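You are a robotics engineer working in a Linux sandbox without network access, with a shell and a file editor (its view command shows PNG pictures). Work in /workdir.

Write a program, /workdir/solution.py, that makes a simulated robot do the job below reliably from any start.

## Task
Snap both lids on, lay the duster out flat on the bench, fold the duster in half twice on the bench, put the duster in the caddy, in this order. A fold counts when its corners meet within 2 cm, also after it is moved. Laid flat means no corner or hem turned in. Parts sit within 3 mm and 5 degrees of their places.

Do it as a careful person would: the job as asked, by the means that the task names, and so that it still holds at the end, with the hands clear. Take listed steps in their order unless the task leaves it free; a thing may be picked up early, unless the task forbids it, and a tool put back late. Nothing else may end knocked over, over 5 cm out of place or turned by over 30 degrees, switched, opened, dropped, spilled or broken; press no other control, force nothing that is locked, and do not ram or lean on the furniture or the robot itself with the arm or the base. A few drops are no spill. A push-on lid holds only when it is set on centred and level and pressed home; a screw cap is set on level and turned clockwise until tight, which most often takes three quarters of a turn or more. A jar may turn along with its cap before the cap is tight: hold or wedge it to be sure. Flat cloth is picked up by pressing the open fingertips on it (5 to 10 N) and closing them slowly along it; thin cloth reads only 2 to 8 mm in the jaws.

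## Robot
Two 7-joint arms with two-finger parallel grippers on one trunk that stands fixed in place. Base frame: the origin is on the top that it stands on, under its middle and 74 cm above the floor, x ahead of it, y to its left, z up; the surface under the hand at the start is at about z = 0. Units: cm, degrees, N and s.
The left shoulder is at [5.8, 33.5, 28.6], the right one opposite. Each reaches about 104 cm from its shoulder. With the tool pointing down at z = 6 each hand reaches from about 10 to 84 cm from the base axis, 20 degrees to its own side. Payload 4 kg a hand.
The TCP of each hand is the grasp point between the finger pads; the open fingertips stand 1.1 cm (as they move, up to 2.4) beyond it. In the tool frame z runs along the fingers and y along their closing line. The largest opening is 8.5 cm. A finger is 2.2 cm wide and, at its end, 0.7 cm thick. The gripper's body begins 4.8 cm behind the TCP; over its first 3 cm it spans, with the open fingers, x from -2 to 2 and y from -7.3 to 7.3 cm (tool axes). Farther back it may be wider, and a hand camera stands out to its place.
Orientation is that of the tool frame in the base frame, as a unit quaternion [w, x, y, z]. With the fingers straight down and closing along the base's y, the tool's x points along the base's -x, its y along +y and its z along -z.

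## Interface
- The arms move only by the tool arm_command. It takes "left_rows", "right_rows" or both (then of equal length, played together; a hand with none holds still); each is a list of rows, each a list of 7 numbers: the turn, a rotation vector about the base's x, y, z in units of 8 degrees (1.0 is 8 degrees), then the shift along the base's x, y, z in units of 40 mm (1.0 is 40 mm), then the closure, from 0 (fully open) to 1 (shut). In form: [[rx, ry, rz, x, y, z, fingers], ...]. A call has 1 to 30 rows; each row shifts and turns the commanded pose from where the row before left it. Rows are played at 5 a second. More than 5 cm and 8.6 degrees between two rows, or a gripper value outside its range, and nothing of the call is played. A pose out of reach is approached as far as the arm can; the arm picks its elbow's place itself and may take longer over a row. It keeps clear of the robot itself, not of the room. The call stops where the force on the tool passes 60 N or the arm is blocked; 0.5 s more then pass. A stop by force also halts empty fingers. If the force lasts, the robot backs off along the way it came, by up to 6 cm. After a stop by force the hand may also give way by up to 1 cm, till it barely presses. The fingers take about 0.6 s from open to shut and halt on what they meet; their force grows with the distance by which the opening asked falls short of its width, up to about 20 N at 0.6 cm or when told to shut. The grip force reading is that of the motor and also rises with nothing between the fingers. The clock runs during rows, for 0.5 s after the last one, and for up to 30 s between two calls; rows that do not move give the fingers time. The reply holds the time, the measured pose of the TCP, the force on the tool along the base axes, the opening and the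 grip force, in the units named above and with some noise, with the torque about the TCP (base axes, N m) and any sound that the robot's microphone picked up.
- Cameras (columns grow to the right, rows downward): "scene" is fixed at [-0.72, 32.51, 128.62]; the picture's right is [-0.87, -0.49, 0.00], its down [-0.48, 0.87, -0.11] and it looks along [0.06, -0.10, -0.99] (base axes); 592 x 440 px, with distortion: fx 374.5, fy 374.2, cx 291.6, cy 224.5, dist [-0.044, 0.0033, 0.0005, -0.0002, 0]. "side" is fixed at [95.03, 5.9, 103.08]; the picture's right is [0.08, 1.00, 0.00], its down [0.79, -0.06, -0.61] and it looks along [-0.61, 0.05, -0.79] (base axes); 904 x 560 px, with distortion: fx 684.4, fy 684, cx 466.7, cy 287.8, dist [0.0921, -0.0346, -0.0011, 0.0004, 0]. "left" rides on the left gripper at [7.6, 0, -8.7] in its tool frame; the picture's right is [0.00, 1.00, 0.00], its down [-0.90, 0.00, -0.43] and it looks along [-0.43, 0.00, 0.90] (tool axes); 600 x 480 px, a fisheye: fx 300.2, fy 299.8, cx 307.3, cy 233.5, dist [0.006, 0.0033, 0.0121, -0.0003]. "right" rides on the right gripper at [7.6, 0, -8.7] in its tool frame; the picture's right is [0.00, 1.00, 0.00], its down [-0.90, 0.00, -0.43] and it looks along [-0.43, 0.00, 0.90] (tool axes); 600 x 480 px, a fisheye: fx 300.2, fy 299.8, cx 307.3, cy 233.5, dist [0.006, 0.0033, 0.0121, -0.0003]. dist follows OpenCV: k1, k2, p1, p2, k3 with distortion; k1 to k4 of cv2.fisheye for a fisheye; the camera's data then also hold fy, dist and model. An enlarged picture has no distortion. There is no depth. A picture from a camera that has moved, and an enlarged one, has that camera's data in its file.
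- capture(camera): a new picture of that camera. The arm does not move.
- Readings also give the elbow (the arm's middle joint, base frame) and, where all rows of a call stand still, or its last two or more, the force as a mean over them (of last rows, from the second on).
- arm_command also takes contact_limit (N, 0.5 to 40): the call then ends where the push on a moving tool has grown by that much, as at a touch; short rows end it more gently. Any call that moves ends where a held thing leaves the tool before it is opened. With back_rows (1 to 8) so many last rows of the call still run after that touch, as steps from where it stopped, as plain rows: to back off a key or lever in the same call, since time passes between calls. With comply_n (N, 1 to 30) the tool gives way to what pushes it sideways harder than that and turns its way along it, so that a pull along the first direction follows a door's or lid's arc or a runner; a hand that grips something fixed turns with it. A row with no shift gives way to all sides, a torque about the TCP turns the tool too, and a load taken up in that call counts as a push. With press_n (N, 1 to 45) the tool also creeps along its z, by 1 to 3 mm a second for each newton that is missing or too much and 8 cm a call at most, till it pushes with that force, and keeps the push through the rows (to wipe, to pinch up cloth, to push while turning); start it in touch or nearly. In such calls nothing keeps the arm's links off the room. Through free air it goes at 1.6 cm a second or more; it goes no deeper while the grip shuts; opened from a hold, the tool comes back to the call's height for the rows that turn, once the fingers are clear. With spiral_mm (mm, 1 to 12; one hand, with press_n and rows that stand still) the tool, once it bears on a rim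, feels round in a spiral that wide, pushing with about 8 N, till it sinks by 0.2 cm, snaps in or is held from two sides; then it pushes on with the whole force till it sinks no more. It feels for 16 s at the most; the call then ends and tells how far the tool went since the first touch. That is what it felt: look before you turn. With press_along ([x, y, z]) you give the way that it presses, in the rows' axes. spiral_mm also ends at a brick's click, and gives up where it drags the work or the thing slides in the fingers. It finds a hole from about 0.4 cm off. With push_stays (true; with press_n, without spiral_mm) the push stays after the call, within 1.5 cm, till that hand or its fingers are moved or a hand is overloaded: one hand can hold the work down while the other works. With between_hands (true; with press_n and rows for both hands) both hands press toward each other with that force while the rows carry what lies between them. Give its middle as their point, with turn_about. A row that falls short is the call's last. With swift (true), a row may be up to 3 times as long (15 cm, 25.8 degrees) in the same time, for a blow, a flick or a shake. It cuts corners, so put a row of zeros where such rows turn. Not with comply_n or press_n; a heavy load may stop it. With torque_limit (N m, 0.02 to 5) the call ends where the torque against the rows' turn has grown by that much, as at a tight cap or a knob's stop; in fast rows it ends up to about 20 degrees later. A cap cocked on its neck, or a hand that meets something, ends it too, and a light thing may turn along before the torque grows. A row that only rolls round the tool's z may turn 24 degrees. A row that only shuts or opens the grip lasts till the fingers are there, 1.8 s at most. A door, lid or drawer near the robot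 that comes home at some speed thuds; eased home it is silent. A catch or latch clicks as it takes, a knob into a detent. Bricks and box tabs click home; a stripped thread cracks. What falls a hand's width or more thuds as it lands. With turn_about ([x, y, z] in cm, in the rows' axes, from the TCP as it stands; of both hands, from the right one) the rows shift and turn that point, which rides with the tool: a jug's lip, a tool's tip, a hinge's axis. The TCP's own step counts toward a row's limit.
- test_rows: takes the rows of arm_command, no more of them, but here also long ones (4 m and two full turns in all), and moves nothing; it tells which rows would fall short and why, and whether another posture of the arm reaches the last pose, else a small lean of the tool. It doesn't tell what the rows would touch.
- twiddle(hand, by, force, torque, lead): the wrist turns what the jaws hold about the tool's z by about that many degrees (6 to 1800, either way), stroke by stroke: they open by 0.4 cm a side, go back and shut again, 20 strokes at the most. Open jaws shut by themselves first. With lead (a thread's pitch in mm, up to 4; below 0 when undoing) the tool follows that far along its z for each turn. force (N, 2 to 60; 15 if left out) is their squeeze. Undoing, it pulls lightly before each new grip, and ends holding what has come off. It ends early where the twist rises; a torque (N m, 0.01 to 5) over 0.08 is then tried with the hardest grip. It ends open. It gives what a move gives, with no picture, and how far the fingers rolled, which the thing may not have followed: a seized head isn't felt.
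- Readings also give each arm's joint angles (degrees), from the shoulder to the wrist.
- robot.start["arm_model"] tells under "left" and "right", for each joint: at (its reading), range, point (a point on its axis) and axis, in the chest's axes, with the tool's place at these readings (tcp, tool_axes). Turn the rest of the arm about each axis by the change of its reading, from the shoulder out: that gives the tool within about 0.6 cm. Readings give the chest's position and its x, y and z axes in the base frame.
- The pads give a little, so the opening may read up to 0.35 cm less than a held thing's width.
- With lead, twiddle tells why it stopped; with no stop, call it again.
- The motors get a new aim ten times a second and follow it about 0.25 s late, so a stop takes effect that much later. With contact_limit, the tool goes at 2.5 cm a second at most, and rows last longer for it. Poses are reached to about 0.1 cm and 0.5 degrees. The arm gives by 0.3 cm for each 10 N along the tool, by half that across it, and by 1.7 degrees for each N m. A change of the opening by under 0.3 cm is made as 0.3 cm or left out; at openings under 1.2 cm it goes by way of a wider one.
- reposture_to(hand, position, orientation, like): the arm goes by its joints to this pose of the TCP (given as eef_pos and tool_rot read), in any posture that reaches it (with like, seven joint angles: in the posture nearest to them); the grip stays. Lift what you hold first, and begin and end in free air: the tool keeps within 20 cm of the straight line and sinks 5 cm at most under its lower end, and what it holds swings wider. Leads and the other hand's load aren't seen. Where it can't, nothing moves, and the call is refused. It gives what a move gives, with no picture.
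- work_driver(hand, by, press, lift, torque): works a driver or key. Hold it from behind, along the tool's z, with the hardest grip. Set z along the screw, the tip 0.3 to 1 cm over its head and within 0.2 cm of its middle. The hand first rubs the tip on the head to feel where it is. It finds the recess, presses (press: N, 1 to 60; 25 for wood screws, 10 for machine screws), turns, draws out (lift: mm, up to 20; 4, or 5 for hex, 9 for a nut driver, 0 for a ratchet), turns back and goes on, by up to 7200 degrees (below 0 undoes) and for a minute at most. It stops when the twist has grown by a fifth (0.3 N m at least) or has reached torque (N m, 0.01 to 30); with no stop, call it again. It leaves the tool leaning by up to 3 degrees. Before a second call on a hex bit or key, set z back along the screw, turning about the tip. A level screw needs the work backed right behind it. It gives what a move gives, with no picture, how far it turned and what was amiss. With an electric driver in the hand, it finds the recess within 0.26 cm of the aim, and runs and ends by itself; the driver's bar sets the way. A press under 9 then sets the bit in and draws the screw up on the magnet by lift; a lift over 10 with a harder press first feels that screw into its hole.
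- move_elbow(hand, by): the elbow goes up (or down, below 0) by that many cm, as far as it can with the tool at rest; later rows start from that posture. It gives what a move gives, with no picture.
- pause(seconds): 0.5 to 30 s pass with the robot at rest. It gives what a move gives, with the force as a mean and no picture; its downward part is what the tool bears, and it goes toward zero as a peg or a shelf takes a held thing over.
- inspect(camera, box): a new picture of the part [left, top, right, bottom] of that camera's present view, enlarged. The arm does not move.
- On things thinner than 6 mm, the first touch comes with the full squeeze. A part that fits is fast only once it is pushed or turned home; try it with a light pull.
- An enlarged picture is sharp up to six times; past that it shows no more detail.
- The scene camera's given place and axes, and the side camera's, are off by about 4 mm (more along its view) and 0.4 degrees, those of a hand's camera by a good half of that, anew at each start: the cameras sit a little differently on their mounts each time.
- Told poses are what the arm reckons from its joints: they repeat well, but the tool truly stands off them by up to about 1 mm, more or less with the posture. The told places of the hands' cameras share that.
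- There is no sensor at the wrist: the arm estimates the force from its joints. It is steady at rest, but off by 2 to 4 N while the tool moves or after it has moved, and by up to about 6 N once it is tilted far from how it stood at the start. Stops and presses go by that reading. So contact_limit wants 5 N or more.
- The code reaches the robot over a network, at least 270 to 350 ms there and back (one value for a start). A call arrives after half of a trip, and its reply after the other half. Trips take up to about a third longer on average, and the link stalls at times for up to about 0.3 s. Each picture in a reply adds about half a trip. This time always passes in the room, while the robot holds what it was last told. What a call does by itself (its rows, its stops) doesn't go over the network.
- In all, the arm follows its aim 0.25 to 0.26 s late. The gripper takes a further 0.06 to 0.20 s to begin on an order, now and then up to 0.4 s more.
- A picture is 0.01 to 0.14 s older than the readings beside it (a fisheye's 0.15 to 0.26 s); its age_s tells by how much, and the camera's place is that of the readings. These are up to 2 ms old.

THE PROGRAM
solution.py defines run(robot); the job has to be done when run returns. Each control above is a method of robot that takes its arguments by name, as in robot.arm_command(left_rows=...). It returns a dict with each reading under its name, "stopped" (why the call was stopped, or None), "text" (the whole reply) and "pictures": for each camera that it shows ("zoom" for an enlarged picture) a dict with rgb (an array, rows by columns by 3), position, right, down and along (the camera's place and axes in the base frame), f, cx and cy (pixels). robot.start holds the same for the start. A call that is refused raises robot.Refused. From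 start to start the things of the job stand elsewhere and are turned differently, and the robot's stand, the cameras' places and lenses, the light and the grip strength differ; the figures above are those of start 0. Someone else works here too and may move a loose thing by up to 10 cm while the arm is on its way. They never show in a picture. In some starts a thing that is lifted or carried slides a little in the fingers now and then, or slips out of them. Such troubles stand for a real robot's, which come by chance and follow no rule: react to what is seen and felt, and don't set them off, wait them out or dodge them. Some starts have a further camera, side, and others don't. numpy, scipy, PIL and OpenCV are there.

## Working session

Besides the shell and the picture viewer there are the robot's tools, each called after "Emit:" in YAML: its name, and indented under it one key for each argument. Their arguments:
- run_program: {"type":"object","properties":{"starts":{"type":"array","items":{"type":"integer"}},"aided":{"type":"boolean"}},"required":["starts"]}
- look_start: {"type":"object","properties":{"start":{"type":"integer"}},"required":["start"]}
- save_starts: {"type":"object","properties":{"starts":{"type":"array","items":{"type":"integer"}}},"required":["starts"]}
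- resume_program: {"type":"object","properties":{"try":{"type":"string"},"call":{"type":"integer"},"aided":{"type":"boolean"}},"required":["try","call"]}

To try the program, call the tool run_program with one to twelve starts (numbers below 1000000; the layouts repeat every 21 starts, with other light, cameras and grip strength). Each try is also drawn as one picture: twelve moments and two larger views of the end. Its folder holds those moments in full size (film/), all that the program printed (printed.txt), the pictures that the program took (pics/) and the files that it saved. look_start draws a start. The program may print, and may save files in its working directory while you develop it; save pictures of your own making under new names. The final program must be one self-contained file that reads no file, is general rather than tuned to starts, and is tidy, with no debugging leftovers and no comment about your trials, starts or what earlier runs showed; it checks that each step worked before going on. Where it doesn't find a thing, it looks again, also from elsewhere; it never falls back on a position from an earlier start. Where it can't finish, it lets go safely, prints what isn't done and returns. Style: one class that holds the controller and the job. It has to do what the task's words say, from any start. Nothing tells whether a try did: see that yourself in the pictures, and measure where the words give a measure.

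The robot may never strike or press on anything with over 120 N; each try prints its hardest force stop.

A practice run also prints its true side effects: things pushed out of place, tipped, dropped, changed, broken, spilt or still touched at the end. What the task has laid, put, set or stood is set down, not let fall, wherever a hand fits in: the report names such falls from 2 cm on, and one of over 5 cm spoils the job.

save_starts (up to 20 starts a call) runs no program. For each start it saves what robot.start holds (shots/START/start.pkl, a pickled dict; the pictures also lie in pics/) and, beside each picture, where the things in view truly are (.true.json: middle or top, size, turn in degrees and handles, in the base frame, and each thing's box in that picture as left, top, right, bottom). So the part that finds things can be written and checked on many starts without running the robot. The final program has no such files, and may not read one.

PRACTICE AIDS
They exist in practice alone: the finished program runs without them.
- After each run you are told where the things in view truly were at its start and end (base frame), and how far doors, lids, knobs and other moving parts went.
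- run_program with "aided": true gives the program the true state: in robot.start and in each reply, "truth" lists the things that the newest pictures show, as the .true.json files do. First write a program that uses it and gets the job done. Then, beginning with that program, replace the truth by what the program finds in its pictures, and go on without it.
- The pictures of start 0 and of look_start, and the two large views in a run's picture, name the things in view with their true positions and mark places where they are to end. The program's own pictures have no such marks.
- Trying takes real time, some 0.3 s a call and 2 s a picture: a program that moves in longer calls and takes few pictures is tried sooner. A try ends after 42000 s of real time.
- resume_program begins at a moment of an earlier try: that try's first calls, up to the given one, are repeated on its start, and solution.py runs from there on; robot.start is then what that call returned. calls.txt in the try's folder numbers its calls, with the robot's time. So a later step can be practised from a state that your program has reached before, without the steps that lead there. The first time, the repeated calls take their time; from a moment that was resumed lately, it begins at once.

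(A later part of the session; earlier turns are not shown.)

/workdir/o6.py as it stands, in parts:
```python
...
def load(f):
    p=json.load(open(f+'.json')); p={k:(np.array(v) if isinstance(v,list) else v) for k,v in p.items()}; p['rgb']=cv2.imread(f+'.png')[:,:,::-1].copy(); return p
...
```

```bash
cd /workdir; cat src/edge.py
```

```text
    # ------------------------------------------------------------------ working at the bench's edge

    def bring_out(self, end, axis, length, width):
        """Slide the duster till one end of it, which faces along an axis, juts over the bench's edge."""
        middle = end - length / 2 * axis
        goal = np.array([self.front_edge + overhang_of(length) - length / 2, self.free_y(width)])
        if width > 0.7 * SIDE:
            row = end - (4.5 if goal[0] > middle[0] - 0.5 else length - 4.5) * axis
            spots = {hand: row + SIGN[hand] * (width / 2 - 4.5) * left_of(axis) for hand in HANDS}
        elif length > 0.7 * SIDE:
            spots = {hand: middle + SIGN[hand] * (length / 2 - 3.3) * axis for hand in HANDS}
        else:
            spots = {'left': middle}
        spots = {hand: np.minimum(spot, [self.front_edge - 2.2, np.inf]) for hand, spot in spots.items()}
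        return self.slide(spots, middle, goal, -bearing(axis), bearing(axis), 1.2 - length * width / SIDE ** 2 / 2)

    def scoop_legs(self, ys, layers, yaws=(-90.0, 90.0)):
        """Legs that bring one finger of each hand {hand: y} up under cloth that juts over the edge, and shut on it; or None."""
        sine, cosine = np.sin(np.radians(SCOOP_PITCH)), np.cos(np.radians(SCOOP_PITCH))
        yaws = {hand: self.yaw_for(hand, [self.front_edge, ys[hand]], yaw) for hand, yaw in zip(HANDS, yaws)}
        top = 0.7 + LAYER * layers
        stages = [(3.5, 3.5, FULL_OPENING), (3.5, -2.6, FULL_OPENING), (0.3, -2.6, FULL_OPENING), (0.45, -1.4, 6.5),
                  (0.15, -0.2, 4.5), (-0.25, top - 0.45, 3.0), (-0.6, top, 1.8), (-0.65, top, 0.9), (-0.7, top, 0.0)]
        legs = []
        for out, height, opening in stages:
            x = self.front_edge + out - opening / 2 * cosine + 0.5 * sine
            aims = self.tip_poses({hand: (np.array([x, ys[hand]]), yaws[hand]) for hand in HANDS}, height - 0.75 * sine, opening,
                                  {hand: tilt_of(legs[-1][hand]) for hand in HANDS} if legs else None, (SCOOP_PITCH, 0.0))
            if aims is None:
                return None
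            legs.append({**aims, 'step': 1.5, 'rows': 3})
        return legs

    def scoop(self, legs, thickest=FULL_OPENING):
        """Take cloth by its faces, along scoop_legs. True if each hand holds it, and no lump of it; else they have let go."""
        if legs is None:
            return False
        if self.filming:  #DEV
            for k, leg in enumerate(legs[:-1]):  #DEV
                self.move(leg)  #DEV
                if k in (2, 4, 6): self.du(f'stage{k}'); [self.peek(f'sc{k}{h[0]}', self.position(h) + [1.5, 0, -1], 5.0, h) for h in HANDS]  #DEV
            legs, full = legs[-1:], legs  #DEV
        shut = self.move(*legs, {'rows': 4})
        if self.filming: legs = full; [self.peek(f'sc9{h[0]}', self.position(h) + [0, 0, -1], 5.0, h) for h in HANDS]  #DEV
        self.du('shut'); self.note('PINCH scoop', 0, [self.opening(h) for h in HANDS], [round(tilt_of(self.aim[h])) for h in HANDS])  #DEV
        if shut and all(0.1 < self.opening(hand) < thickest for hand in HANDS):
            return True
        self.move(*legs[::-1])
        return False

    def corner_seen(self, hand, guess, far, height):
        """Where the near or far corner on a hand's side lies, as that hand's camera shows it from close by."""
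        view = self.picture(hand)
        mask, _ = cloth_mask(view, height)
        corner = guess if mask is None else corner_of(mask, guess, np.array([1 if far else -1, SIGN[hand]]))
        self.dump(view, 'corner', [corner], low=guess - 10, high=guess + 10, outline=None if mask is None else outline_of(mask))  #DEV
        return corner

    def take_end(self, fars, layers, thickest=FULL_OPENING):
        """Take the end that juts over the edge by its corners, which lie about at fars. Gives the ys of the grips, or None."""
        legs = self.scoop_legs({hand: fars[hand][1] - SIGN[hand] * INSET for hand in HANDS}, layers)
        if legs is None or not self.move(*self.approach(legs[0]), {'rows': 1}):
            self.note('NOTE no scoop', legs is None)  #DEV
            return None
        fars = {hand: self.corner_seen(hand, fars[hand], True, 0.0) for hand in HANDS}
        self.note('NOTE far', [fars[h].round(1).tolist() for h in HANDS])  #DEV
        ys = {hand: fars[hand][1] - SIGN[hand] * INSET for hand in HANDS}
        return ys if self.scoop(self.scoop_legs(ys, layers), thickest) else None

    def held_at(self, spots, height, pitch, step):
        """A leg that brings the shut fingertips to spots at a height, with the wrists pitched toward +x; or None."""
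        aims = self.tip_poses({hand: (spots[hand], self.aim[hand][3]) for hand in HANDS}, height, 0.0, None, (pitch, 0.0), 1.0)
        return aims and {**aims, 'step': step}

    def letting_go(self, places, way, top, wide):
        """Legs that let go of cloth held by its faces, so that its end lies down along a way at the height top; or None.

        The trailing finger irons that end forward and pats it flat, while the leading one draws out from under it.
        """
        stages = ((-0.3, 1.6, 0.5, 10.0), (0.6, 1.8, 0.4, 0.0), (1.7, 2.0, 0.35, -6.0), (1.7, wide, 0.35, -6.0),
                  (1.7, wide, -self.var['pat'], -6.0), (1.7, wide, 7.0, -6.0))
        legs = []
        for ironed, opening, clearance, pitch in stages:
            moved = {hand: (xy + (ironed + opening / 2) * way, yaw) for hand, (xy, yaw) in places.items()}
            legs.append(self.tip_poses(moved, top + clearance, opening, None, pitch * way, 1.0))
        if None in legs:
            return None
        return [*({**leg, 'step': 0.6, 'rows': 3} for leg in legs[:-1]), {'rows': 8}, {**legs[-1], 'step': 1.0}]

    def let_go(self, spots, layers):
        """Lay cloth that is held by its faces down at spots, with its end toward the robot, and let go."""
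        legs = self.letting_go({hand: (spots[hand], self.aim[hand][3]) for hand in HANDS}, heading(180), LAYER * layers, 4.5)
        if not self.carry(HANDS, [legs and self.held_at(spots, 0.3 + LAYER * layers, -20.0, 0.6), {'rows': 2}]):
            return False
        self.du('held'); self.film('held')  #DEV
        self.move(*legs[:-1]); self.note('NOTE pat', [round(self.force(h)[2]) for h in HANDS], [self.aim[h][4:6].round().tolist() for h in HANDS]); legs = legs[-1:]  #DEV
        done = self.move(*legs)
        self.du('off')  #DEV
        return done

    def draw_in(self, span, hang):
        """Hang the duster out beyond the bench's edge and draw it in over that edge, which lays it smooth.

        Gives the spots, just ahead of the hands, at which all of it will lie on the bench; or None.
        """
        def spots(out):
            return {hand: np.array([self.front_edge + out, self.free_y(SIDE) + SIGN[hand] * span / 2]) for hand in HANDS}

        stages = ((1.5, hang + 2.0, 0.0, 2.5), (1.5, 0.45 * hang, 0.0, 2.5), (-1.0 - 0.45 * hang, 2.5, -10.0, 2.0), (1.0 - hang, 1.5, -15.0, 2.0))
        legs = [self.held_at(spots(out), *stage) for out, *stage in stages]
        return spots(-2.2 - hang) if self.carry(HANDS, [legs[0], {'rows': 12}, *legs[1:]]) else None

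    # ------------------------------------------------------------------ spreading

    def pinch_plan(self, spots, ridge, front, final, lay):
        """A plan to pinch a ridge up at spots {hand: xy}, carry the cloth and lay it down; or None.

        In the air the line from the right hand to the left turns to the bearing final, and the ridge into that line.
        """
        points = list(spots.values())
        span = distance(points[0], points[-1])
        line = bearing(spots['left'] - spots['right']) if span else ridge
        turn, twist = wrap(final - line, 360 if span else 180), wrap(ridge - line, 180)
        yaws = {}
        for hand, spot in spots.items():
            goal = lay['end'] + SIGN[hand] * span / 2 * heading(final)
            shift = (self.azimuth(hand, goal) - self.azimuth(hand, spot) - turn + twist) / 2
            yaws[hand] = self.yaw_for(hand, spot, line + twist + 90 * (1 + SIGN[hand]), 360 if 0 < span < 21 else 180, shift - 180)
        grounds = [self.ground(spot) for spot in points]
        arms = [np.linspace(self.shoulder[hand][:2], spot, 30) for hand, spot in spots.items()]
        gap = np.linalg.norm(arms[0][:, None] - arms[-1][None], axis=2).min()
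        if None in grounds or gap < 0.3 * span:
            return None
        low = self.tip_poses({hand: (spots[hand], yaws[hand]) for hand in spots}, max(grounds) + 0.8, PINCH)
        if low is None:
            return None
        plan = {'low': low, 'yaws': yaws, 'line': line, 'turn': turn, 'swing': turn - twist, 'span': max(0.0, span - 0.3),
                'front': front, 'cost': low['cost'] + 0.5 * abs(twist) + 30 * (1 - gap / span if span else 0)}
        return self.routed(plan, middle_of(points) - front * PINCH / 2, lay)

    def drag_plan(self, outline, tip, caution):
        """A plan to hang the duster from one tip and draw it out along the bench, so that a corner trails."""
        end = np.array([38.0, min(self.free_y(SIDE) + 26, 50.0)])
        lay = {'end': end, 'way': heading(90), 'hang': 36.0, 'brush': 5.0, 'floor': 0.3}
        plans = []
        for ridge in bearing(tip['inward']) + np.array([0, 45, 90, 135]):
            spots = {'left': pinch_spot(outline, tip['point'], ridge, PINCH, caution)}
            plans += [self.pinch_plan(spots, ridge, np.zeros(2), ridge + turn, lay) for turn in (0, 45)]
        return self.best_of(plans)

    def hang_plan(self, outline, ends, caution):
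        """A plan to hang the duster from two points, between which its outline runs anticlockwise."""
        end = np.array([self.front_edge - 7.0, self.free_y(SIDE)])
        lay = {'end': end, 'way': heading(0), 'hang': SIDE - 4.5, 'brush': 5.0, 'floor': 0.25}
        line, plans = bearing(ends[1] - ends[0]), []
        for twist in (0, 45, -45, 90):
            spots = [pinch_spot(outline, point, line + twist, PINCH, caution) for point in ends]
            ridge = bearing(spots[1] - spots[0])
            front = heading(ridge - 90) * (twist == 0)
            if distance(*spots) > 12 + abs(twist) / 30:
                plans += [self.pinch_plan(dict(zip(HANDS, both)), ridge + twist, front, 90.0, lay) for both in (spots, spots[::-1])]
        return self.best_of(plans)

    def lay_out(self, plan):
        """With the duster pinched by a plan: lift it, pull it taut and lay it down. Gives how it was laid, or None."""
        hands, lay, legs = list(plan['yaws']), plan['lay'], plan['legs']
        if not self.carry(hands, plan['lift']):
            return None
        if len(hands) == 2:
            span = self.pull_taut(plan)
            if SIDE - 6.0 < span < SIDE - 0.5 and all(map(self.holds, HANDS)):
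                spots = self.draw_in(span, SIDE - 2.5)
                if spots is None or not self.carry(HANDS, [self.held_at(spots, 0.25, 0.0, 1.2)]):
                    return None
                self.release(HANDS, np.zeros(2))
                return {'way': heading(180), 'hands': 2}
            legs = self.laying(plan, span, **{**lay, 'end': lay['end'] + [0.0, max(0.0, span / 2 - SIDE / 2)]}) or legs
        if not self.carry(hands, [{'rows': 5}, *legs]):
            return None
        self.release(hands, lay['way'] * (len(hands) == 2))
        return {'way': lay['way'], 'hands': len(hands)}

    def lay_by_hem(self, ends):
        """Take the hem that faces the bench's edge by its faces, and lay the duster afresh. Gives how it was laid, or None."""
        width, axis = distance(*ends), -left_of(unit(ends[1] - ends[0]))
        if not self.bring_out(middle_of(ends), axis, SIDE - 4.0, width):
            return None
        ys = self.take_end({hand: np.array([self.front_edge + OVERHANG, self.free_y(width) + SIGN[hand] * width / 2]) for hand in HANDS}, 1)
        if ys is None:
            return None
        lifted = self.held_at({hand: np.array([self.front_edge - 1.0, ys[hand]]) for hand in HANDS}, 6.0, 15.0, 2.0)
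        spots = self.carry(HANDS, [lifted]) and self.draw_in(SIDE - 2 * INSET - 0.3, SIDE - TAB)
        return {'way': heading(180), 'hands': 2} if spots and self.let_go(spots, 1) else None

    def draw_back(self, outline):
        """Slide a duster that hangs over the bench's edge farther onto the bench."""
        inner = outline + 4.5 * np.array([unit(outline.mean(axis=0) - point) for point in outline])
        spots = {hand: inner[np.argmax(inner @ [-1.0, 0.6 * SIGN[hand]])] for hand in HANDS}
        if distance(*spots.values()) < 19.0:
            spots = {'left': inner[np.argmin(inner[:, 0])]}
        middle = middle_of(spots.values())
        self.slide(spots, middle, middle - [np.clip(middle[0] - 24.0, 3.0, 10.0), 0.0], 0.0, 0.0)

    def spread(self, near):
        """Work the duster flat: hang it from ever better points of a hem, till it is held by two corners."""
        laid, misses, barren, by_hem, drawn = None, 0, 0, 0, False
        for attempt in range(self.var['tries']):
            self.outline = outline = self.see_cloth(near)
            near, area = outline.mean(axis=0), area_of(outline)
            corner, hem = flat_faults(outline)
            self.du('look'); self.note('SHAPE', attempt, 'area', round(area), 'faults', round(corner, 2), round(hem, 2), 'misses', misses, 't', self.reading['clock'])  #DEV
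            jutting = outline[:, 0].max() > self.front_edge - 1.0
            if corner < self.var['corner'] and hem < self.var['hem'] and not jutting:
                self.dump(self.seen, 'flat', outline=outline)  #DEV
                return outline
            drawn = jutting and not drawn
            if drawn:
                self.note('NOTE draw back'); self.dump(self.seen, 'back', outline=outline)  #DEV
                self.draw_back(outline)
                continue
            ends = front_hem(outline) if laid and laid['way'][0] < -0.5 and by_hem < 2 else None
            if ends is not None:
                self.note('NOTE by hem'); self.dump(self.seen, 'hem', ends, outline=outline)  #DEV
                laid, by_hem, near = self.lay_by_hem(ends), by_hem + 1, np.array([39.0, self.free_y(SIDE)])
                continue
            barren = 0 if area > 0.7 * SIDE ** 2 else barren + 1
            caution, hang = 0.6 * (misses % 3), misses < 3 and (barren % 6 or not barren)
            plans = itertools.chain((self.hang_plan(outline, ends, caution) for ends in hold_points(outline, laid) if hang),
                                    (self.drag_plan(outline, tip, caution) for tip in drag_tips(outline, laid, misses)))
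            plan = next(filter(None, plans), None)
            if plan is None:
                raise RuntimeError('the duster lies out of reach')
            hands = list(plan['yaws'])
            if not self.pinch(plan) or min(map(self.opening, hands)) < 0.15:
                self.move({**{hand: self.shifted(hand, z=-1.5) for hand in hands}, 'step': 1.0})
                self.release(hands, plan['front'])
                misses += 1
                continue
            laid, misses, by_hem = self.lay_out(plan), 0, 0
            near = np.array([38.0, self.free_y(SIDE) + 6 * (len(hands) == 1)])
        raise RuntimeError('the duster is not spread out flat')

    # ------------------------------------------------------------------ folding and stowing

    def square_up(self, outline, layers, facing):
        """Bring the end of the duster that faces about this way out over the edge; gives its corners then, or None."""
        length, width = SIDE / (1 + (layers == 4)), SIDE / (1 + (layers > 1))
        for _ in range(3):
            quad = fit_quad(outline)
            middles = (quad + np.roll(quad, -1, 0)) / 2
            end, back = max(zip(middles, np.roll(middles, 2, 0)),
                            key=lambda pair: unit(pair[0] - pair[1]) @ facing - 0.3 * abs(distance(*pair) - length))
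            axis = unit(end - back)
            if end[0] > self.front_edge - 1.3:
                end = back + max(length - 0.2, distance(end, back)) * axis
            if abs(end[0] - self.front_edge - overhang_of(length)) + abs(axis[1]) * width / 2 < 0.9 and end[1] > self.free_y(width) - 1.5:
                return quad
            if not self.bring_out(end, axis, length, width):
                return None
            self.outline = outline = self.see_cloth(np.array([self.front_edge - length / 2, self.free_y(width)]), LAYER * (layers + 1))
            self.du('slid'); self.dump(self.seen, 'slid', outline=outline); self.note('SIDES slid', fit_quad(outline).round(1).tolist())  #DEV
            facing = heading(0)
        return None

    def fold_over(self, ys, nears, layers):
        """With the far end in the hands at ys: lay its corners on the near ones. True if that was done.

        Layers cling once they touch, so the crease has to be in its place while the upper one still hangs.
        """
        stages = ((1.3, 2.0, 20.0), (4.5, 6.5, 0.0), (8.5, 11.0, -30.0), (12.0, 11.5, -30.0), (16.0, 11.5, -15.0))
        rise = [self.held_at({hand: np.array([self.front_edge - inward, ys[hand]]) for hand in HANDS}, height, pitch, 1.2)
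                for inward, height, pitch in stages]
        if not self.carry(HANDS, [*rise, {'rows': 2}]):
            return False
        self.du('top'); self.film('top')  #DEV
        ends, tabs = {}, []
        for hand in HANDS:
            near = self.corner_seen(hand, nears[hand], False, LAYER * layers)
            tabs.append(np.clip(SIDE - (self.front_edge - 0.3 - near[0]), 1.0, 4.0) + self.var['tab2'] * (layers - 1))
            ends[hand] = near + [tabs[-1], -SIGN[hand] * INSET]
            self.note('NOTE near', near.round(1), 'tab', round(tabs[-1], 1))  #DEV
        heights = (SIDE / 2 - 0.5 - np.mean(tabs), 9.0, 6.0, 3.0)
        fall = [self.held_at({hand: ends[hand] + [max(height - self.var['lead'], 0.4 * height), 0.0] for hand in HANDS}, height, -25.0, 0.9)
                for height in heights]
        return self.carry(HANDS, fall) and self.let_go(ends, 2 * layers)

    def fold(self, outline, layers):
        """Fold the duster, which lies in so many layers, in half. Gives its outline then, or None if that failed."""
        for thickest in (0.65, 0.65, FULL_OPENING, FULL_OPENING):
            quad = self.square_up(outline, layers, heading(10))
            if quad is None:
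                return None
            quad = quad[np.argsort(quad[:, 0])]
            nears, fars = (dict(zip(HANDS, pair[np.argsort(-pair[:, 1])])) for pair in (quad[:2], quad[2:]))
            ys = self.take_end(fars, layers, thickest)
            if ys and not self.fold_over(ys, nears, layers):
                return None
            self.outline = outline = self.see_cloth(np.array([35.0 if ys else 42.0, quad[:, 1].mean()]), LAYER * (2 * layers + 1))
            if ys:
                self.dump(self.seen, f'fold{layers}', outline=outline); self.gaps(f'fold{layers}', heading(180)); self.note('SIDES', side_lengths(fit_quad(outline)).round(1))  #DEV
                return outline
        return None

    def tray_lays(self):
        """Ways to lay the folded duster in the tray that leave the fingers room to let go, each after its cost."""
        hang = SIDE / 2 - TAB
        for side, askew, along, across in itertools.product(range(4), (0, -8, 8, -16, 16), (0, -2.5, 2.5), (0, -1.2, 1.2)):
            room = TRAY_SIZE / 2 - (SIDE / 4 + 0.3) * np.abs(heading(askew)).sum()
            middle = np.array([along, across]) - 1.1 * heading(90 * side)
            if (np.abs(middle) < room).all() and (np.abs(middle + 3.2 * heading(90 * side)) < room).all():
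                way = heading(self.caddy[2] + 90 * side + askew)
                end = from_caddy(self.caddy, TRAY_MIDDLE + middle) + (hang - SIDE / 4) * way
                yield (0.5 * abs(askew) + abs(along) + 3 * abs(across) + 6 * (side % 2),
                       {'end': end, 'way': way, 'hang': hang, 'brush': 1.0, 'floor': TRAY_FLOOR + 0.8, 'pitch': 20.0, 'pace': 1.2})

    def stow_plans(self, ys, yaws):
        """Plans to take the folded duster by its open side at ys, with hands turned by yaws, and lay it in the tray."""
        scoop = self.scoop_legs(ys, 4, yaws)
        span, start = ys['left'] - ys['right'], np.array([self.front_edge - 1.0, middle_of(ys.values())])
        for (cost, lay), about in itertools.product(self.tray_lays() if scoop else (), (-90, 90)):
            turn = about + wrap(bearing(lay['way']) - about, 180)
            plan = {'low': scoop[0], 'scoop': scoop, 'yaws': {hand: scoop[-1][hand][3] for hand in HANDS},
                    'line': 90.0, 'turn': turn, 'swing': turn, 'span': span, 'cost': cost + 0.1 * abs(turn)}
            places = {hand: (lay['end'] + SIGN[hand] * span / 2 * heading(90 + turn), yaw + turn) for hand, yaw in plan['yaws'].items()}
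            plan['off'] = abs(turn) < 100 and self.letting_go(places, lay['way'], TRAY_FLOOR + 4 * LAYER, 3.0)
            if plan['off']:
                yield self.routed(plan, start, lay, LIDS_TOP)

    def stow(self, outline):
        """Carry the folded duster into the caddy. Gives its outline then, or None if that failed."""
        facing = heading(180)
        for _ in range(3):
            quad, facing = self.square_up(outline, 4, facing), heading(0)
            if quad is None:
                return None
            low, high = np.sort(quad[np.argsort(quad[:, 0])[2:], 1])
            ys = {'left': high - INSET, 'right': low + INSET}
            plans = (self.best_of(self.stow_plans(ys, yaws)) for yaws in ((-90.0, 90.0), (90.0, 90.0), (-90.0, -90.0)))
            plan = next(filter(None, plans), None)
            if plan is None:
                raise RuntimeError('the caddy is out of reach')
            if self.move(*self.approach(plan['low'])) and self.scoop(plan['scoop']):
                if not self.carry(HANDS, [*plan['lift'], {'rows': 5}]):
                    return None
                self.gaps('hang', plan['lay']['way']); self.film('hang')  #DEV
                if caddy_gone(self.picture('right'), self.caddy):
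                    self.note('NOTE Caddy gone at hang')  #DEV
                    self.put_down()
                    return None
                if not self.carry(HANDS, [*plan['legs'], {'rows': 2}]):
                    return None
                self.gaps('laid', plan['lay']['way'])  #DEV
                self.move(*plan['off'])
                self.outline = outline = self.see_cloth(from_caddy(self.caddy, TRAY_MIDDLE), TRAY_FLOOR + 5 * LAYER)
                self.gaps('stow', plan['lay']['way']); self.dump(self.seen, 'stow', low=(14, -56), high=(60, 12), outline=outline)  #DEV
                return outline
            self.outline = outline = self.see_cloth(np.array([48.0, (low + high) / 2]), 5 * LAYER)
        return None
```

```bash
cd /workdir; cat src/lids.py; cat o17.py; cat o13.py; cat o12.py
```

```text
    # ------------------------------------------------------------------ looking round

    def look(self, near, height):
        """A picture that a hand takes from high above a place; the right one only once the wall beside it is known."""
        for hand in HANDS:
            self.straighten(hand)
        hand, other = HANDS[::-1] if near[1] < -8.0 and self.front_edge else HANDS
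        spot = np.array([np.clip(near[0], 30, 44) + 0.5, np.clip(near[1], -33 if hand == 'right' else -18, 45)])
        above = self.pose(hand, spot, height, self.yaw_for(hand, spot, 180), None if self.holds(hand) else FULL_OPENING)
        self.move(self.raised(), {other: self.park(other, spot), hand: above}, {'rows': 2})
        self.resync(hand)
        self.resync(other)
        return self.picture(hand)

    def see_caddy(self):
        """Find the caddy anew; gives the picture that shows it."""
        near = np.array([42.0, -12.0]) if self.caddy is None else self.caddy[:2]
        for attempt in range(5):
            picture = self.look(near, 35 + 2 * attempt)
            middle, caddy = find_caddy(picture)
            self.note('CADDY', None if caddy is None else (caddy - self.true_caddy()).round(1), 'true', self.true_caddy().round(1))  #DEV
            if caddy is not None:
                self.caddy = caddy
                return picture
            if self.caddy is not None and not caddy_gone(picture, self.caddy):
                return picture
            near = np.array([38.0, (30.0, -18.0, 10.0, 45.0, 10.0)[attempt]]) if middle is None else middle
        raise RuntimeError('the caddy was not found')

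    def survey(self):
        """Find the caddy, the wall and the bench's front edge. The edge is first seen, then felt with shut fingers."""
        picture = self.see_caddy()
        for attempt in range(4):
            bounds = bench_bounds(picture)
            if bounds:
                self.wall = min(bounds[1] + 1.4, caddy_corners(self.caddy)[:, 1].min())
                spot = np.array([bounds[0] + 3.0, self.free_y(SIDE) + 4 * attempt])
                aim = self.pose('left', spot, tip_depth(0.0) - 1.5, self.yaw_for('left', spot, 180), 0.0)
                self.move(*self.approach({'left': aim}))
                self.move({'left': self.shifted('left', x=-4.0)}, step=0.2, contact_limit=6)
                edge, touched = self.position('left')[0] - 1.1, self.reading['stopped']
                self.note('EDGE seen', np.round(bounds, 2), 'felt', round(edge, 2), self.force('left'), 'wall', round(self.wall - self.true_wall(), 1))  #DEV
                self.move({'left': self.shifted('left', x=1.5)}, {'left': self.shifted('left', x=1.5, z=12.0)})
                if touched and abs(edge - bounds[0]) < 2.3:
                    self.front_edge = edge
                    return
            picture = self.look([44.0, 10.0 * attempt], 38.0)
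        raise RuntimeError('the edge of the bench was not found')

    # ------------------------------------------------------------------ the lids

    def lid_aim(self, foot, tilt, yaw, aside):
        """The right hand's aim, turned nearest to yaw, that holds a lid with its foot at a place; or None.

        The hand must also reach a little higher up, and there so far aside as to bare that place to its camera.
        """
        yaws = self.azimuth('right', foot) - 180 + np.arange(-150, 151, 10)
        aims = np.vstack([tip_aims(foot[:2], foot[2] + 0.35, turn, 2 * LID_RADIUS, [tilt], [0.0]) for turn in yaws])
        higher = aims + np.column_stack([*(aside * heading(yaws)), np.full(len(yaws), 3.0), np.zeros((len(yaws), 4))])
        aims = aims[self.in_reach('right', aims, 1.0) & self.in_reach('right', higher, 0.6)]
        return aims[np.argmin(np.abs(aims[:, 3] - yaw))] if len(aims) else None

    def seat_of(self, tin):
        return np.array([*from_caddy(self.caddy, TINS[tin]), LID_SEAT])

    def take_lid(self, foot, tin, askew):
        """Grip the lid at foot in a way that also serves at its tin. True if it is in the fingers."""
        for tilt in sorted(range(-32, 33, 4), key=abs):
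            aim = self.lid_aim(foot, tilt, self.azimuth('right', foot) - 180 + askew, 0.0)
            seat = None if aim is None else self.lid_aim(self.seat_of(tin), tilt, aim[3], LID_ASIDE)
            if seat is not None and self.can_move(*self.approach({'right': aim}), {'right': seat}):
                break
        else:
            raise RuntimeError('a lid is out of reach')
        aim[6] = 2 * LID_RADIUS + 1.8
        self.move(*self.approach({'right': aim + [0, 0, 3.5, 0, 0, 0, 0]}), {'rows': 2})
        picture = self.picture('right')
        seen = fit_round(picture, foot, True, 1.2)
        self.lid_note('over', picture, tilt=tilt, off=None if seen is None else seen - foot)  #DEV
        if seen is None or distance(seen, foot) > 2.0:
            return False
        aim[:2] += seen[:2] - foot[:2]
        if not self.move({'right': aim + [0, 0, 2.5, 0, 0, 0, 0]}, {'right': aim}, step=0.5, contact_limit=10):
            return False
        self.move({'right': self.shifted('right', opening=2 * LID_RADIUS - 1.0), 'rows': 4}, {'rows': 3})
        if abs(self.opening('right') - 2 * LID_RADIUS) < 0.3:
            return True
        self.leave_lid()
        return False

    def leave_lid(self):
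        self.move({'right': self.shifted('right', opening=2 * LID_RADIUS + 1.4), 'rows': 3}, {'rows': 3})
        self.move({'right': self.shifted('right', z=3.5), 'step': 1.5})
        self.resync('right')

    def line_up(self, tin):
        """Carry the lid in the fingers to just above a tin. Gives the aim at which it will be seated, or None."""
        tilt = tilt_of(self.aim['right'])
        for _ in range(3):
            seat = self.seat_of(tin)
            aim = self.lid_aim(seat, tilt, self.aim['right'][3], LID_ASIDE)
            if aim is None:
                return None
            aside = np.array([*(LID_ASIDE * heading(aim[3])), LIDS_TOP + 1.1 - LID_SEAT])
            beside = aim + [*aside, 0, 0, 0, 0]
            beside[6] = self.aim['right'][6]
            clear = self.shifted('right', z=max(0.0, beside[2] - self.aim['right'][2]))
            over = {**self.above({'right': beside}, clear[2]), 'left': self.park('left')}
            if not self.move({'right': clear}, over, {'right': beside}, {'rows': 3}, step=2.0, holding=['right']):
                return None
            picture = self.picture('right')
            lid = fit_round(picture, seat + aside, True, 0.9)
            rim = fit_round(picture, [*rim_near(picture, seat[:2])[0], RIM_TOP], False)
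            self.lid_note('beside', picture, lid=None if lid is None else lid - seat - aside, rim=None if rim is None else rim - seat - [0, 0, 0.6])  #DEV
            if lid is not None and rim is not None:
                self.resync('right')
                aim = self.shifted('right', *(rim - lid + [0, 0, LID_SEAT - RIM_TOP]))
                aim[:2] += self.var['miss'] * heading(40 + 120 * tin)  #DEV
                return aim
            self.see_caddy()
        return None

    def seat_lid(self, aim):
        """Lower the lid in the fingers to an aim; if it comes to bear on the rim, feel round for the seat. True if it sank in."""
        self.move({'right': aim + [0, 0, 1.8, 0, 0, 0, 0]}, {'right': aim + [0, 0, 1.1, 0, 0, 0, 0]}, {'rows': 2}, step=1.5)
        astray = aim[:2] - self.position('right')[:2]
        self.move({'right': self.shifted('right', *astray)}, {'right': self.shifted('right', *astray, -1.1)}, step=0.12, contact_limit=6)
        self.lid_note('down', None, astray=astray, short=self.position('right')[2] - aim[2])  #DEV
        if self.position('right')[2] > aim[2] + 0.3:
            self.move({'right': self.aim['right'], 'rows': 5}, press_n=11, spiral_mm=5, press_along=[0, 0, -1])
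            self.resync('right')
            self.lid_note('spiral', None, short=self.position('right') - aim[:3])  #DEV
        return self.snapped or self.position('right')[2] < aim[2] + 0.32

    def press_home(self, force):
        """With the open fingers just above a lid that they have set on, shut them and press on its middle."""
        aim = self.aim['right']
        tilt = tilt_of(aim)
        middle = aim[:2] - up_of(aim[4:6])[:2] * (tip_depth(2 * LID_RADIUS) - 0.5) - np.clip(tilt / 4, -0.9, 0.9) * heading(aim[3])
        above = tip_aims(middle, LIDS_TOP + 1.4, aim[3], 0.0, [tilt], [0.0])[0]
        self.move({'right': above, 'rows': 4}, {'rows': 2})
        self.move({'right': self.shifted('right', z=-1.8)}, step=0.15, contact_limit=6)
        proud = self.position('right')[2] - above[2] + 1.4
        self.lid_note('touch', None, proud=proud)  #DEV
        for push in (25, 45) if proud < 0.5 or force else ():
            if not self.snapped:
                self.move({'right': self.aim['right'], 'rows': 8}, press_n=push, press_along=[0, 0, -1])
                self.resync('right')
                self.lid_note('pressed', None, push=push, snap=self.snapped)  #DEV
        self.move({'right': self.shifted('right', z=4.0), 'step': 1.5})
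        self.resync('right')

    def fit_lid(self, foot, tin, attempt):
        """Put the lid at foot on a tin and press it home. True if it snapped."""
        self.snapped = False
        if not self.take_lid(foot, tin, 50 * ((attempt + 1) % 3 - 1)):
            return False
        if not self.move({'right': self.shifted('right', z=1.0)}, step=0.2, contact_limit=9) and self.holds('right'):
            self.move({'right': self.shifted('right', z=-0.2)})
            self.leave_lid()
            return foot[2] == LID_SEAT
        for _ in range(3):
            aim = self.line_up(tin) if self.holds('right') else None
            if aim is None:
                self.set_lid_down()
                return False
            if self.seat_lid(aim):
                break
        self.leave_lid()
        self.press_home(attempt > 1)
        return self.snapped

    def set_lid_down(self):
        """Set a lid that is still in the fingers down on the bench, beside the caddy."""
        if self.holds('right'):
            foot = np.array([self.front_edge - 11.0, self.free_y(0.0) + 4.0, 0.0])
            aim = self.lid_aim(foot, tilt_of(self.aim['right']), self.aim['right'][3], 0.0)
            aim = self.pose('right', foot, 2.6) if aim is None else np.array([*aim[:6], self.aim['right'][6]])
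            self.move(*self.approach({'right': aim + [0, 0, 6.0, 0, 0, 0, 0]}))
            self.move({'right': aim - [0, 0, 0.4, 0, 0, 0, 0]}, step=0.3, contact_limit=6)
        self.leave_lid()

    def see_lids(self):
        """The feet of the lids; while fewer than two show, a hand looks from other places too."""
        pictures = itertools.chain([self.see_caddy()], (self.look([x, self.caddy[1] + aside], 40.0) for x, aside in ((44, -5), (28, 12), (40, 30))))
        lids = []
        for picture in pictures:
            lids += [lid for lid in find_lids(picture, self.caddy)
                     if lid[0] > 12.0 and lid[1] > self.wall and all(distance(lid[:2], other[:2]) > 3.0 for other in lids)]
            self.lid_note('found', picture, lids=np.array(lids))  #DEV
            if len(lids) > 1:
                break
        return lids

    def close_tins(self):
        """Snap a lid on each tin that does not have one fast on it."""
        fast, attempts = self.lid_fast, [0, 0]
        while True:
            lids = self.see_lids()
            covers = [[distance(lid[:2], self.seat_of(tin)[:2]) < 1.5 for lid in lids] for tin in (0, 1)]
            open_tins = [tin for tin in (0, 1) if not (fast[tin] and any(covers[tin]))]
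            if not open_tins:
                return
            tin = min(open_tins, key=attempts.__getitem__)
            if attempts[tin] == 6:
                raise RuntimeError('a lid is not on its tin')
            free = [lid for lid, taken in zip(lids, covers[1 - tin]) if not taken]
            if free:
                fast[tin] = self.fit_lid(min(free, key=lambda lid: distance(lid, self.seat_of(tin))), tin, attempts[tin])
            attempts[tin] += 1
import pickle,glob,numpy as np,cv2,time,sys
from solution import *
def mount_error(picture, tcp, rotation, opening, v=False):
    """How far a hand's camera truly sits from its told place, along its own axes."""
    edges = [([0.9, 0.0, 0.0], [-0.9, 0.0, 0.0], [0, -1.0, 0.0]), ([-1.1, 0.0, -0.3], [-1.1, 0.0, -2.0], [0, -1.0, 0.0])]
    pairs = np.array([[(point + [0, opening / 2, tip_depth(opening)] + side * 0.07 * np.array(outward)) * [1, sign, 1] for side in (-1, 1)]
                      for sign in (-1, 1) for start, end, outward in edges for point in np.linspace(start, end, 12)])
    points = tcp + rotation.apply(pairs.reshape(-1, 3))
    axes = np.array([picture[k] for k in ('right', 'down', 'along')])
    error = np.zeros(3)
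    for step in (0.08, 0.02):
        tries = error + step * (np.indices((21, 21, 21)).reshape(3, -1).T - 10) * [1, 1, 1.6 ]
        colours, _ = sample(picture, points - (tries @ axes)[:, None])
        red = np.log(colours[..., 0] + 10)
        score = np.clip(red[:, 1::2] - red[:, ::2], -0.2, 0.8).mean(1)
        error = tries[np.argmax(score)]
    return error, score.max(), project(picture, points - error @ axes)
def of(n, h):
    s = pickle.load(open(f'shots/{n}/start.pkl', 'rb')); w, x, y, z = s[h + '_tool_rot']
    return s['pictures'][h], mount_error(s['pictures'][h], np.array(s[h + '_eef_pos']), Rotation.from_quat([x, y, z, w]), s[h + '_gripper_width'])
if __name__ == '__main__':
    ims = []; E = []
    for n in range(40):
        s = f'{n}'
        for h in HANDS:
            p, (e, sc, px) = of(n, h); s += f'  {h} {e.round(2)} {sc:.2f}'; E.append(e)
            if n in (26, 34, 22, 38):
                im = cv2.resize(p['rgb'][250:400, 130:490, ::-1], None, fx=2, fy=2, interpolation=cv2.INTER_CUBIC)
                for k, q in enumerate(px): cv2.circle(im, (int((q[0] - 129.5) * 2), int((q[1] - 249.5) * 2)), 1, (0, 255 * (k % 2), 255), -1)
                ims.append(im)
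        print(s)
    print(np.mean(E, 0), np.std(E, 0))
    cv2.imwrite('v/m.png', np.vstack([np.hstack(ims[k:k + 2]) for k in range(0, 8, 2)]))
import pickle,glob,re,ast,numpy as np
from scipy.spatial.transform import Rotation as R
from scipy import optimize
M=pickle.load(open('shots/0/start.pkl','rb'))['arm_model']
def fk(h,q):
    m=M[h]; ax=np.array(m['axis']); pt=np.array(m['point']); rot=np.eye(3); t=np.zeros(3); A=[];P=[]
    for k in range(7):
        a=rot@ax[k]; p=rot@pt[k]+t; A.append(a);P.append(p)
        r=R.from_rotvec(a/np.linalg.norm(a)*np.radians(q[k]-m['at'][k])).as_matrix(); rot=r@rot; t=r@(t-p)+p
    tcp=rot@np.array(m['tcp'])+t; A=np.array(A);P=np.array(P)
    return tcp,rot,np.vstack([np.cross(A,tcp-P).T,A.T]),P
def sim(h,q0,q1,w=np.ones(7),n=8):
    p0,r0,_,_=fk(h,q0); p1,r1,_,_=fk(h,q1); q=np.array(q0,float); rv=R.from_matrix(r1@r0.T).as_rotvec()
    for s in [*np.linspace(0,1,n+1)[1:],1,1]:
        p,r,J,_=fk(h,q); e=np.r_[p0+(p1-p0)*s-p,(R.from_rotvec(rv*s)*R.from_matrix(r0@r.T)).as_rotvec()]
        q+=np.degrees(w*(np.linalg.pinv(J*w)@e))
    return q
pairs=[]
for f in sorted(glob.glob('runs/070_start*/log.txt')):
    last=None; bad=False
    for l in open(f):
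        if l.startswith('PLAN'): last=None
        if 'stopped' in l or 'out of reach' in l and l.startswith('  . '): bad=True
        if l.startswith('ST'):
            q=ast.literal_eval(l[l.rindex('[['):]); tag=l.split()[1]
            if last and tag.isdigit() and not bad: pairs+=[('left',last[0],q[0],f,tag),('right',last[1],q[1],f,tag)]
            last=q; bad=False
if __name__=='__main__':
    print(len(pairs))
    E=[]
    for h,a,b,f,tag in pairs:
        q=sim(h,a,b); e=fk(h,q)[3][3]-fk(h,b)[3][3]; E.append(np.linalg.norm(e))
        if E[-1]>2.5: print(f[5:18],tag,h,a,b,q.round().astype(int).tolist(),e.round(1))
    print(np.percentile(E,[50,75,90,97]))
import numpy as np, solution as S, pickle, sys, time
from o5t import truth
import fake
def job(n):
    J=S.Job(fake.Fake(n,[])); J.note=lambda *a:None
    c,w=truth(n); J.caddy=c; J.wall=min(w+0.7+1.4-0.7, S.caddy_corners(c)[:,1].min()); J.front_edge=56.5
    return J,c,w
if __name__=='__main__':
  for n in range(21):
    J,c,w=job(n)
    y=J.free_y(15.6); ys={'left':y+7.8-1.9,'right':y-7.8+1.9}
    tray=S.from_caddy(c,S.TRAY_MIDDLE)
    s=f'{n:2d} caddy {c.round(0)} tray {tray.round(0)} wall {w:.0f} y {y:.0f}'
    t=time.time()
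    for yaws in ((-90.0, 90.0), (90.0, 90.0), (-90.0, -90.0)):
        P=sorted(filter(None,J.stow_plans(ys,yaws)),key=lambda p:p['cost'])
        turns={}
        for p in P: turns.setdefault(round(p['turn']),round(p['cost']))
        s+=f'\n     {yaws} {len(P)} {turns}'
    print(s, round(time.time()-t,1))
```

```bash
cd /workdir; cp -r src src_069; ./mk.sh cloth.py lids.py edge.py top.py y9.py; python3 -c "
import pickle,numpy as np
s=pickle.load(open('shots/0/start.pkl','rb'))
for k,v in s['arm_model']['right'].items(): print(k,np.round(v,2).tolist() if not isinstance(v,(str,dict)) else v)
print(s.keys()); print(s['right_joint angles'], s['right_elbow'], s['chest position'])
"; python3 o17.py | tail -3; cat fake.py; cat o5t.py; cat sm.sh
```

```text
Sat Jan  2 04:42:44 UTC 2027
at [44.86, 23.73, -3.01, 86.42, 1.29, 69.94, 132.01]
range [[-175.0, 175.0], [-126.0, 126.0], [-175.0, 175.0], [2.0, 145.0], [-175.0, 175.0], [-117.0, 117.0], [-175.0, 175.0]]
point [[6.0, -33.0, -12.83], [6.38, -33.38, 0.0], [12.83, -27.86, 19.26], [18.36, -21.46, 38.54], [30.97, -6.47, 31.38], [37.61, 0.94, 27.74], [37.58, 0.94, 10.99]]
axis [[0.0, 0.0, 1.0], [-0.71, 0.71, 0.0], [-0.29, -0.28, -0.92], [-0.74, 0.67, 0.02], [-0.63, -0.7, 0.34], [-0.74, 0.67, 0.0], [0.0, 0.0, 1.0]]
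38  left [0.38 0.06 0.26] 0.76  right [-0.04  0.12  0.13] 0.73
39  left [0.08 0.02 0.1 ] 0.75  right [ 0.14 -0.02  0.06] 0.73
[0.0235  0.04075 0.0404 ] [0.17477915 0.15051391 0.30966278]
"""Kinematic stand-in used to catch slips of the pen before a real run."""
import pickle, sys, os, glob, numpy as np, importlib.util
from scipy.spatial.transform import Rotation as R
class Fake:
    class Refused(Exception): pass
    def __init__(s, start, pkls):
        s.start = pickle.load(open(f'/workdir/shots/{start}/start.pkl','rb')); s.r = dict(s.start); s.pk = pkls; s.k = 0
        s.r['clock']=0
        import json; t=json.load(open(f'/workdir/shots/{start}/pics/000_scene.true.json')); s.start['truth']=t if isinstance(t,list) else t['things']
    def arm_command(s, left_rows=None, right_rows=None, **o):
        r = s.r = dict(s.r); r['stopped']=None; r['text']=''
        for h, rows in (('left',left_rows),('right',right_rows)):
            if not rows: continue
            assert 0<len(rows)<=30
            w,x,y,z=r[h+'_tool_rot']; q=R.from_quat([x,y,z,w]); p=np.array(r[h+'_eef_pos'],float)
            for row in rows:
                assert np.linalg.norm(row[:3])*8<=8.6 and np.linalg.norm(row[3:6])*4<=5.0 and 0<=row[6]<=1,row
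                q=R.from_rotvec(np.array(row[:3])*8,degrees=True)*q; p=p+4*np.array(row[3:6])
            x,y,z,w=q.as_quat(); r[h+'_tool_rot']=[w,x,y,z]; r[h+'_eef_pos']=p.tolist()
            wd=r[h+'_gripper_width']=round(max(0.5,(1-rows[-1][6])*8.53),2); r[h+'_grip_force']=20
            r[h+'_contact_force']=[0,0,max(0,32*(np.sqrt(5.715**2-(wd/2-.6)**2)-3.305+0.12-p[2]))]
        r['clock']=round(r['clock']+0.85+0.2*len(left_rows or right_rows),1)
        return r
    def test_rows(s, **k): return {'text':'every row is in reach'}
    def reposture_to(s, **k): return s.r
    def capture(s, camera):
        if camera=='side': return {'pictures':{'side':s.start['pictures']['side']}}
        d=pickle.load(open(s.pk[min(s.k,len(s.pk)-1)],'rb')); s.k+=1
        return {'pictures':{camera:d['pic']},'truth':d['truth']}
    def inspect(s, camera, box): return {'pictures':{'zoom':s.start['pictures']['scene']}}
if __name__=='__main__':
    pk=[os.path.abspath(p) for p in sys.argv[2:]]
    d='/tmp/fk/'+os.environ.get('N','000')+'_start'+sys.argv[1]; os.makedirs(d,exist_ok=True); os.chdir(d); [os.remove(f) for f in glob.glob('*')]
    sp=importlib.util.spec_from_file_location('sol','/workdir/solution.py'); m=importlib.util.module_from_spec(sp); sp.loader.exec_module(m)
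    m.run(Fake(int(sys.argv[1]),pk))
import pickle,glob,json,cv2,time,numpy as np,solution as S
def truth(n):
    t=json.load(open(f'shots/{n}/pics/000_scene.true.json')); t=t if isinstance(t,list) else t['things']
    for c in ('right','left','side'):
        try:
            u=json.load(open(f'shots/{n}/pics/000_{c}.true.json')); t=t+(u if isinstance(u,list) else u['things'])
        except FileNotFoundError: pass
    c=[x for x in t if x['name']=='caddy' and 'top' in x][0]; b=[x for x in t if x['name']=='bench']
    return np.array([*(c['top'][:2]+3.6*S.heading(c['yaw']+270)),S.wrap(c['yaw']+180)]), b[0]['top'][1]-81 if b else np.nan
#!/bin/bash
# one line of spreading and one of folding for each start of a run
for d in $(ls -d runs/$1_start* | sort -V); do echo -n "${d##*start}:"; awk '
$1=="SHAPE"{printf " a%s", $4; if($4>880) printf "[%.1f,%.1f]", $6, $7}
$1=="SPAN"{printf "(%.0f)", $3} $1=="SLIP"{printf "!"} $1=="TEST"{printf "T"}
/^NOTE by hem/{printf "H"} /^NOTE draw back/{printf "B"} /^NOTE no/{printf "<no %s>", $3}
/^SIDES slid/{printf " s"} /^PINCH scoop/{gsub(/[][,]/,""); printf "{%s %s}", $4, (NF>5?$5:"")}
/^CHECK/{$1=""; printf " <<%s>>", $0} /^CADDY/{if(seen)printf " C"} $1=="SHAPE"{seen=1} /^NOTE near/{printf " t%s", $NF}
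/^GAPS/{printf " %s=%s", $2, $NF} /^VAR caddy/{printf " lane%s %s", $(NF-2), ($NF=="True"?"one":"")}
/^NOTE [A-Z]/{$1=""; printf " <%s>", $0}' $d/log.txt; echo; doneTraceback (most recent call last):
  File "<string>", line 4, in <module>
    for k,v in s['arm_model']['right'].items(): print(k,np.round(v,2).tolist() if not isinstance(v,(str,dict)) else v)
                                                        ~~~~~~~~^^^^^
    return _wrapfunc(a, 'round', decimals=decimals, out=out)
    return _wrapit(obj, method, *args, **kwds)
    result = getattr(arr, method)(*args, **kwds)
numpy._core._exceptions._UFuncOutputCastingError: Cannot cast ufunc 'multiply' output from dtype('float64') to dtype('bool') with casting rule 'same_kind'
```

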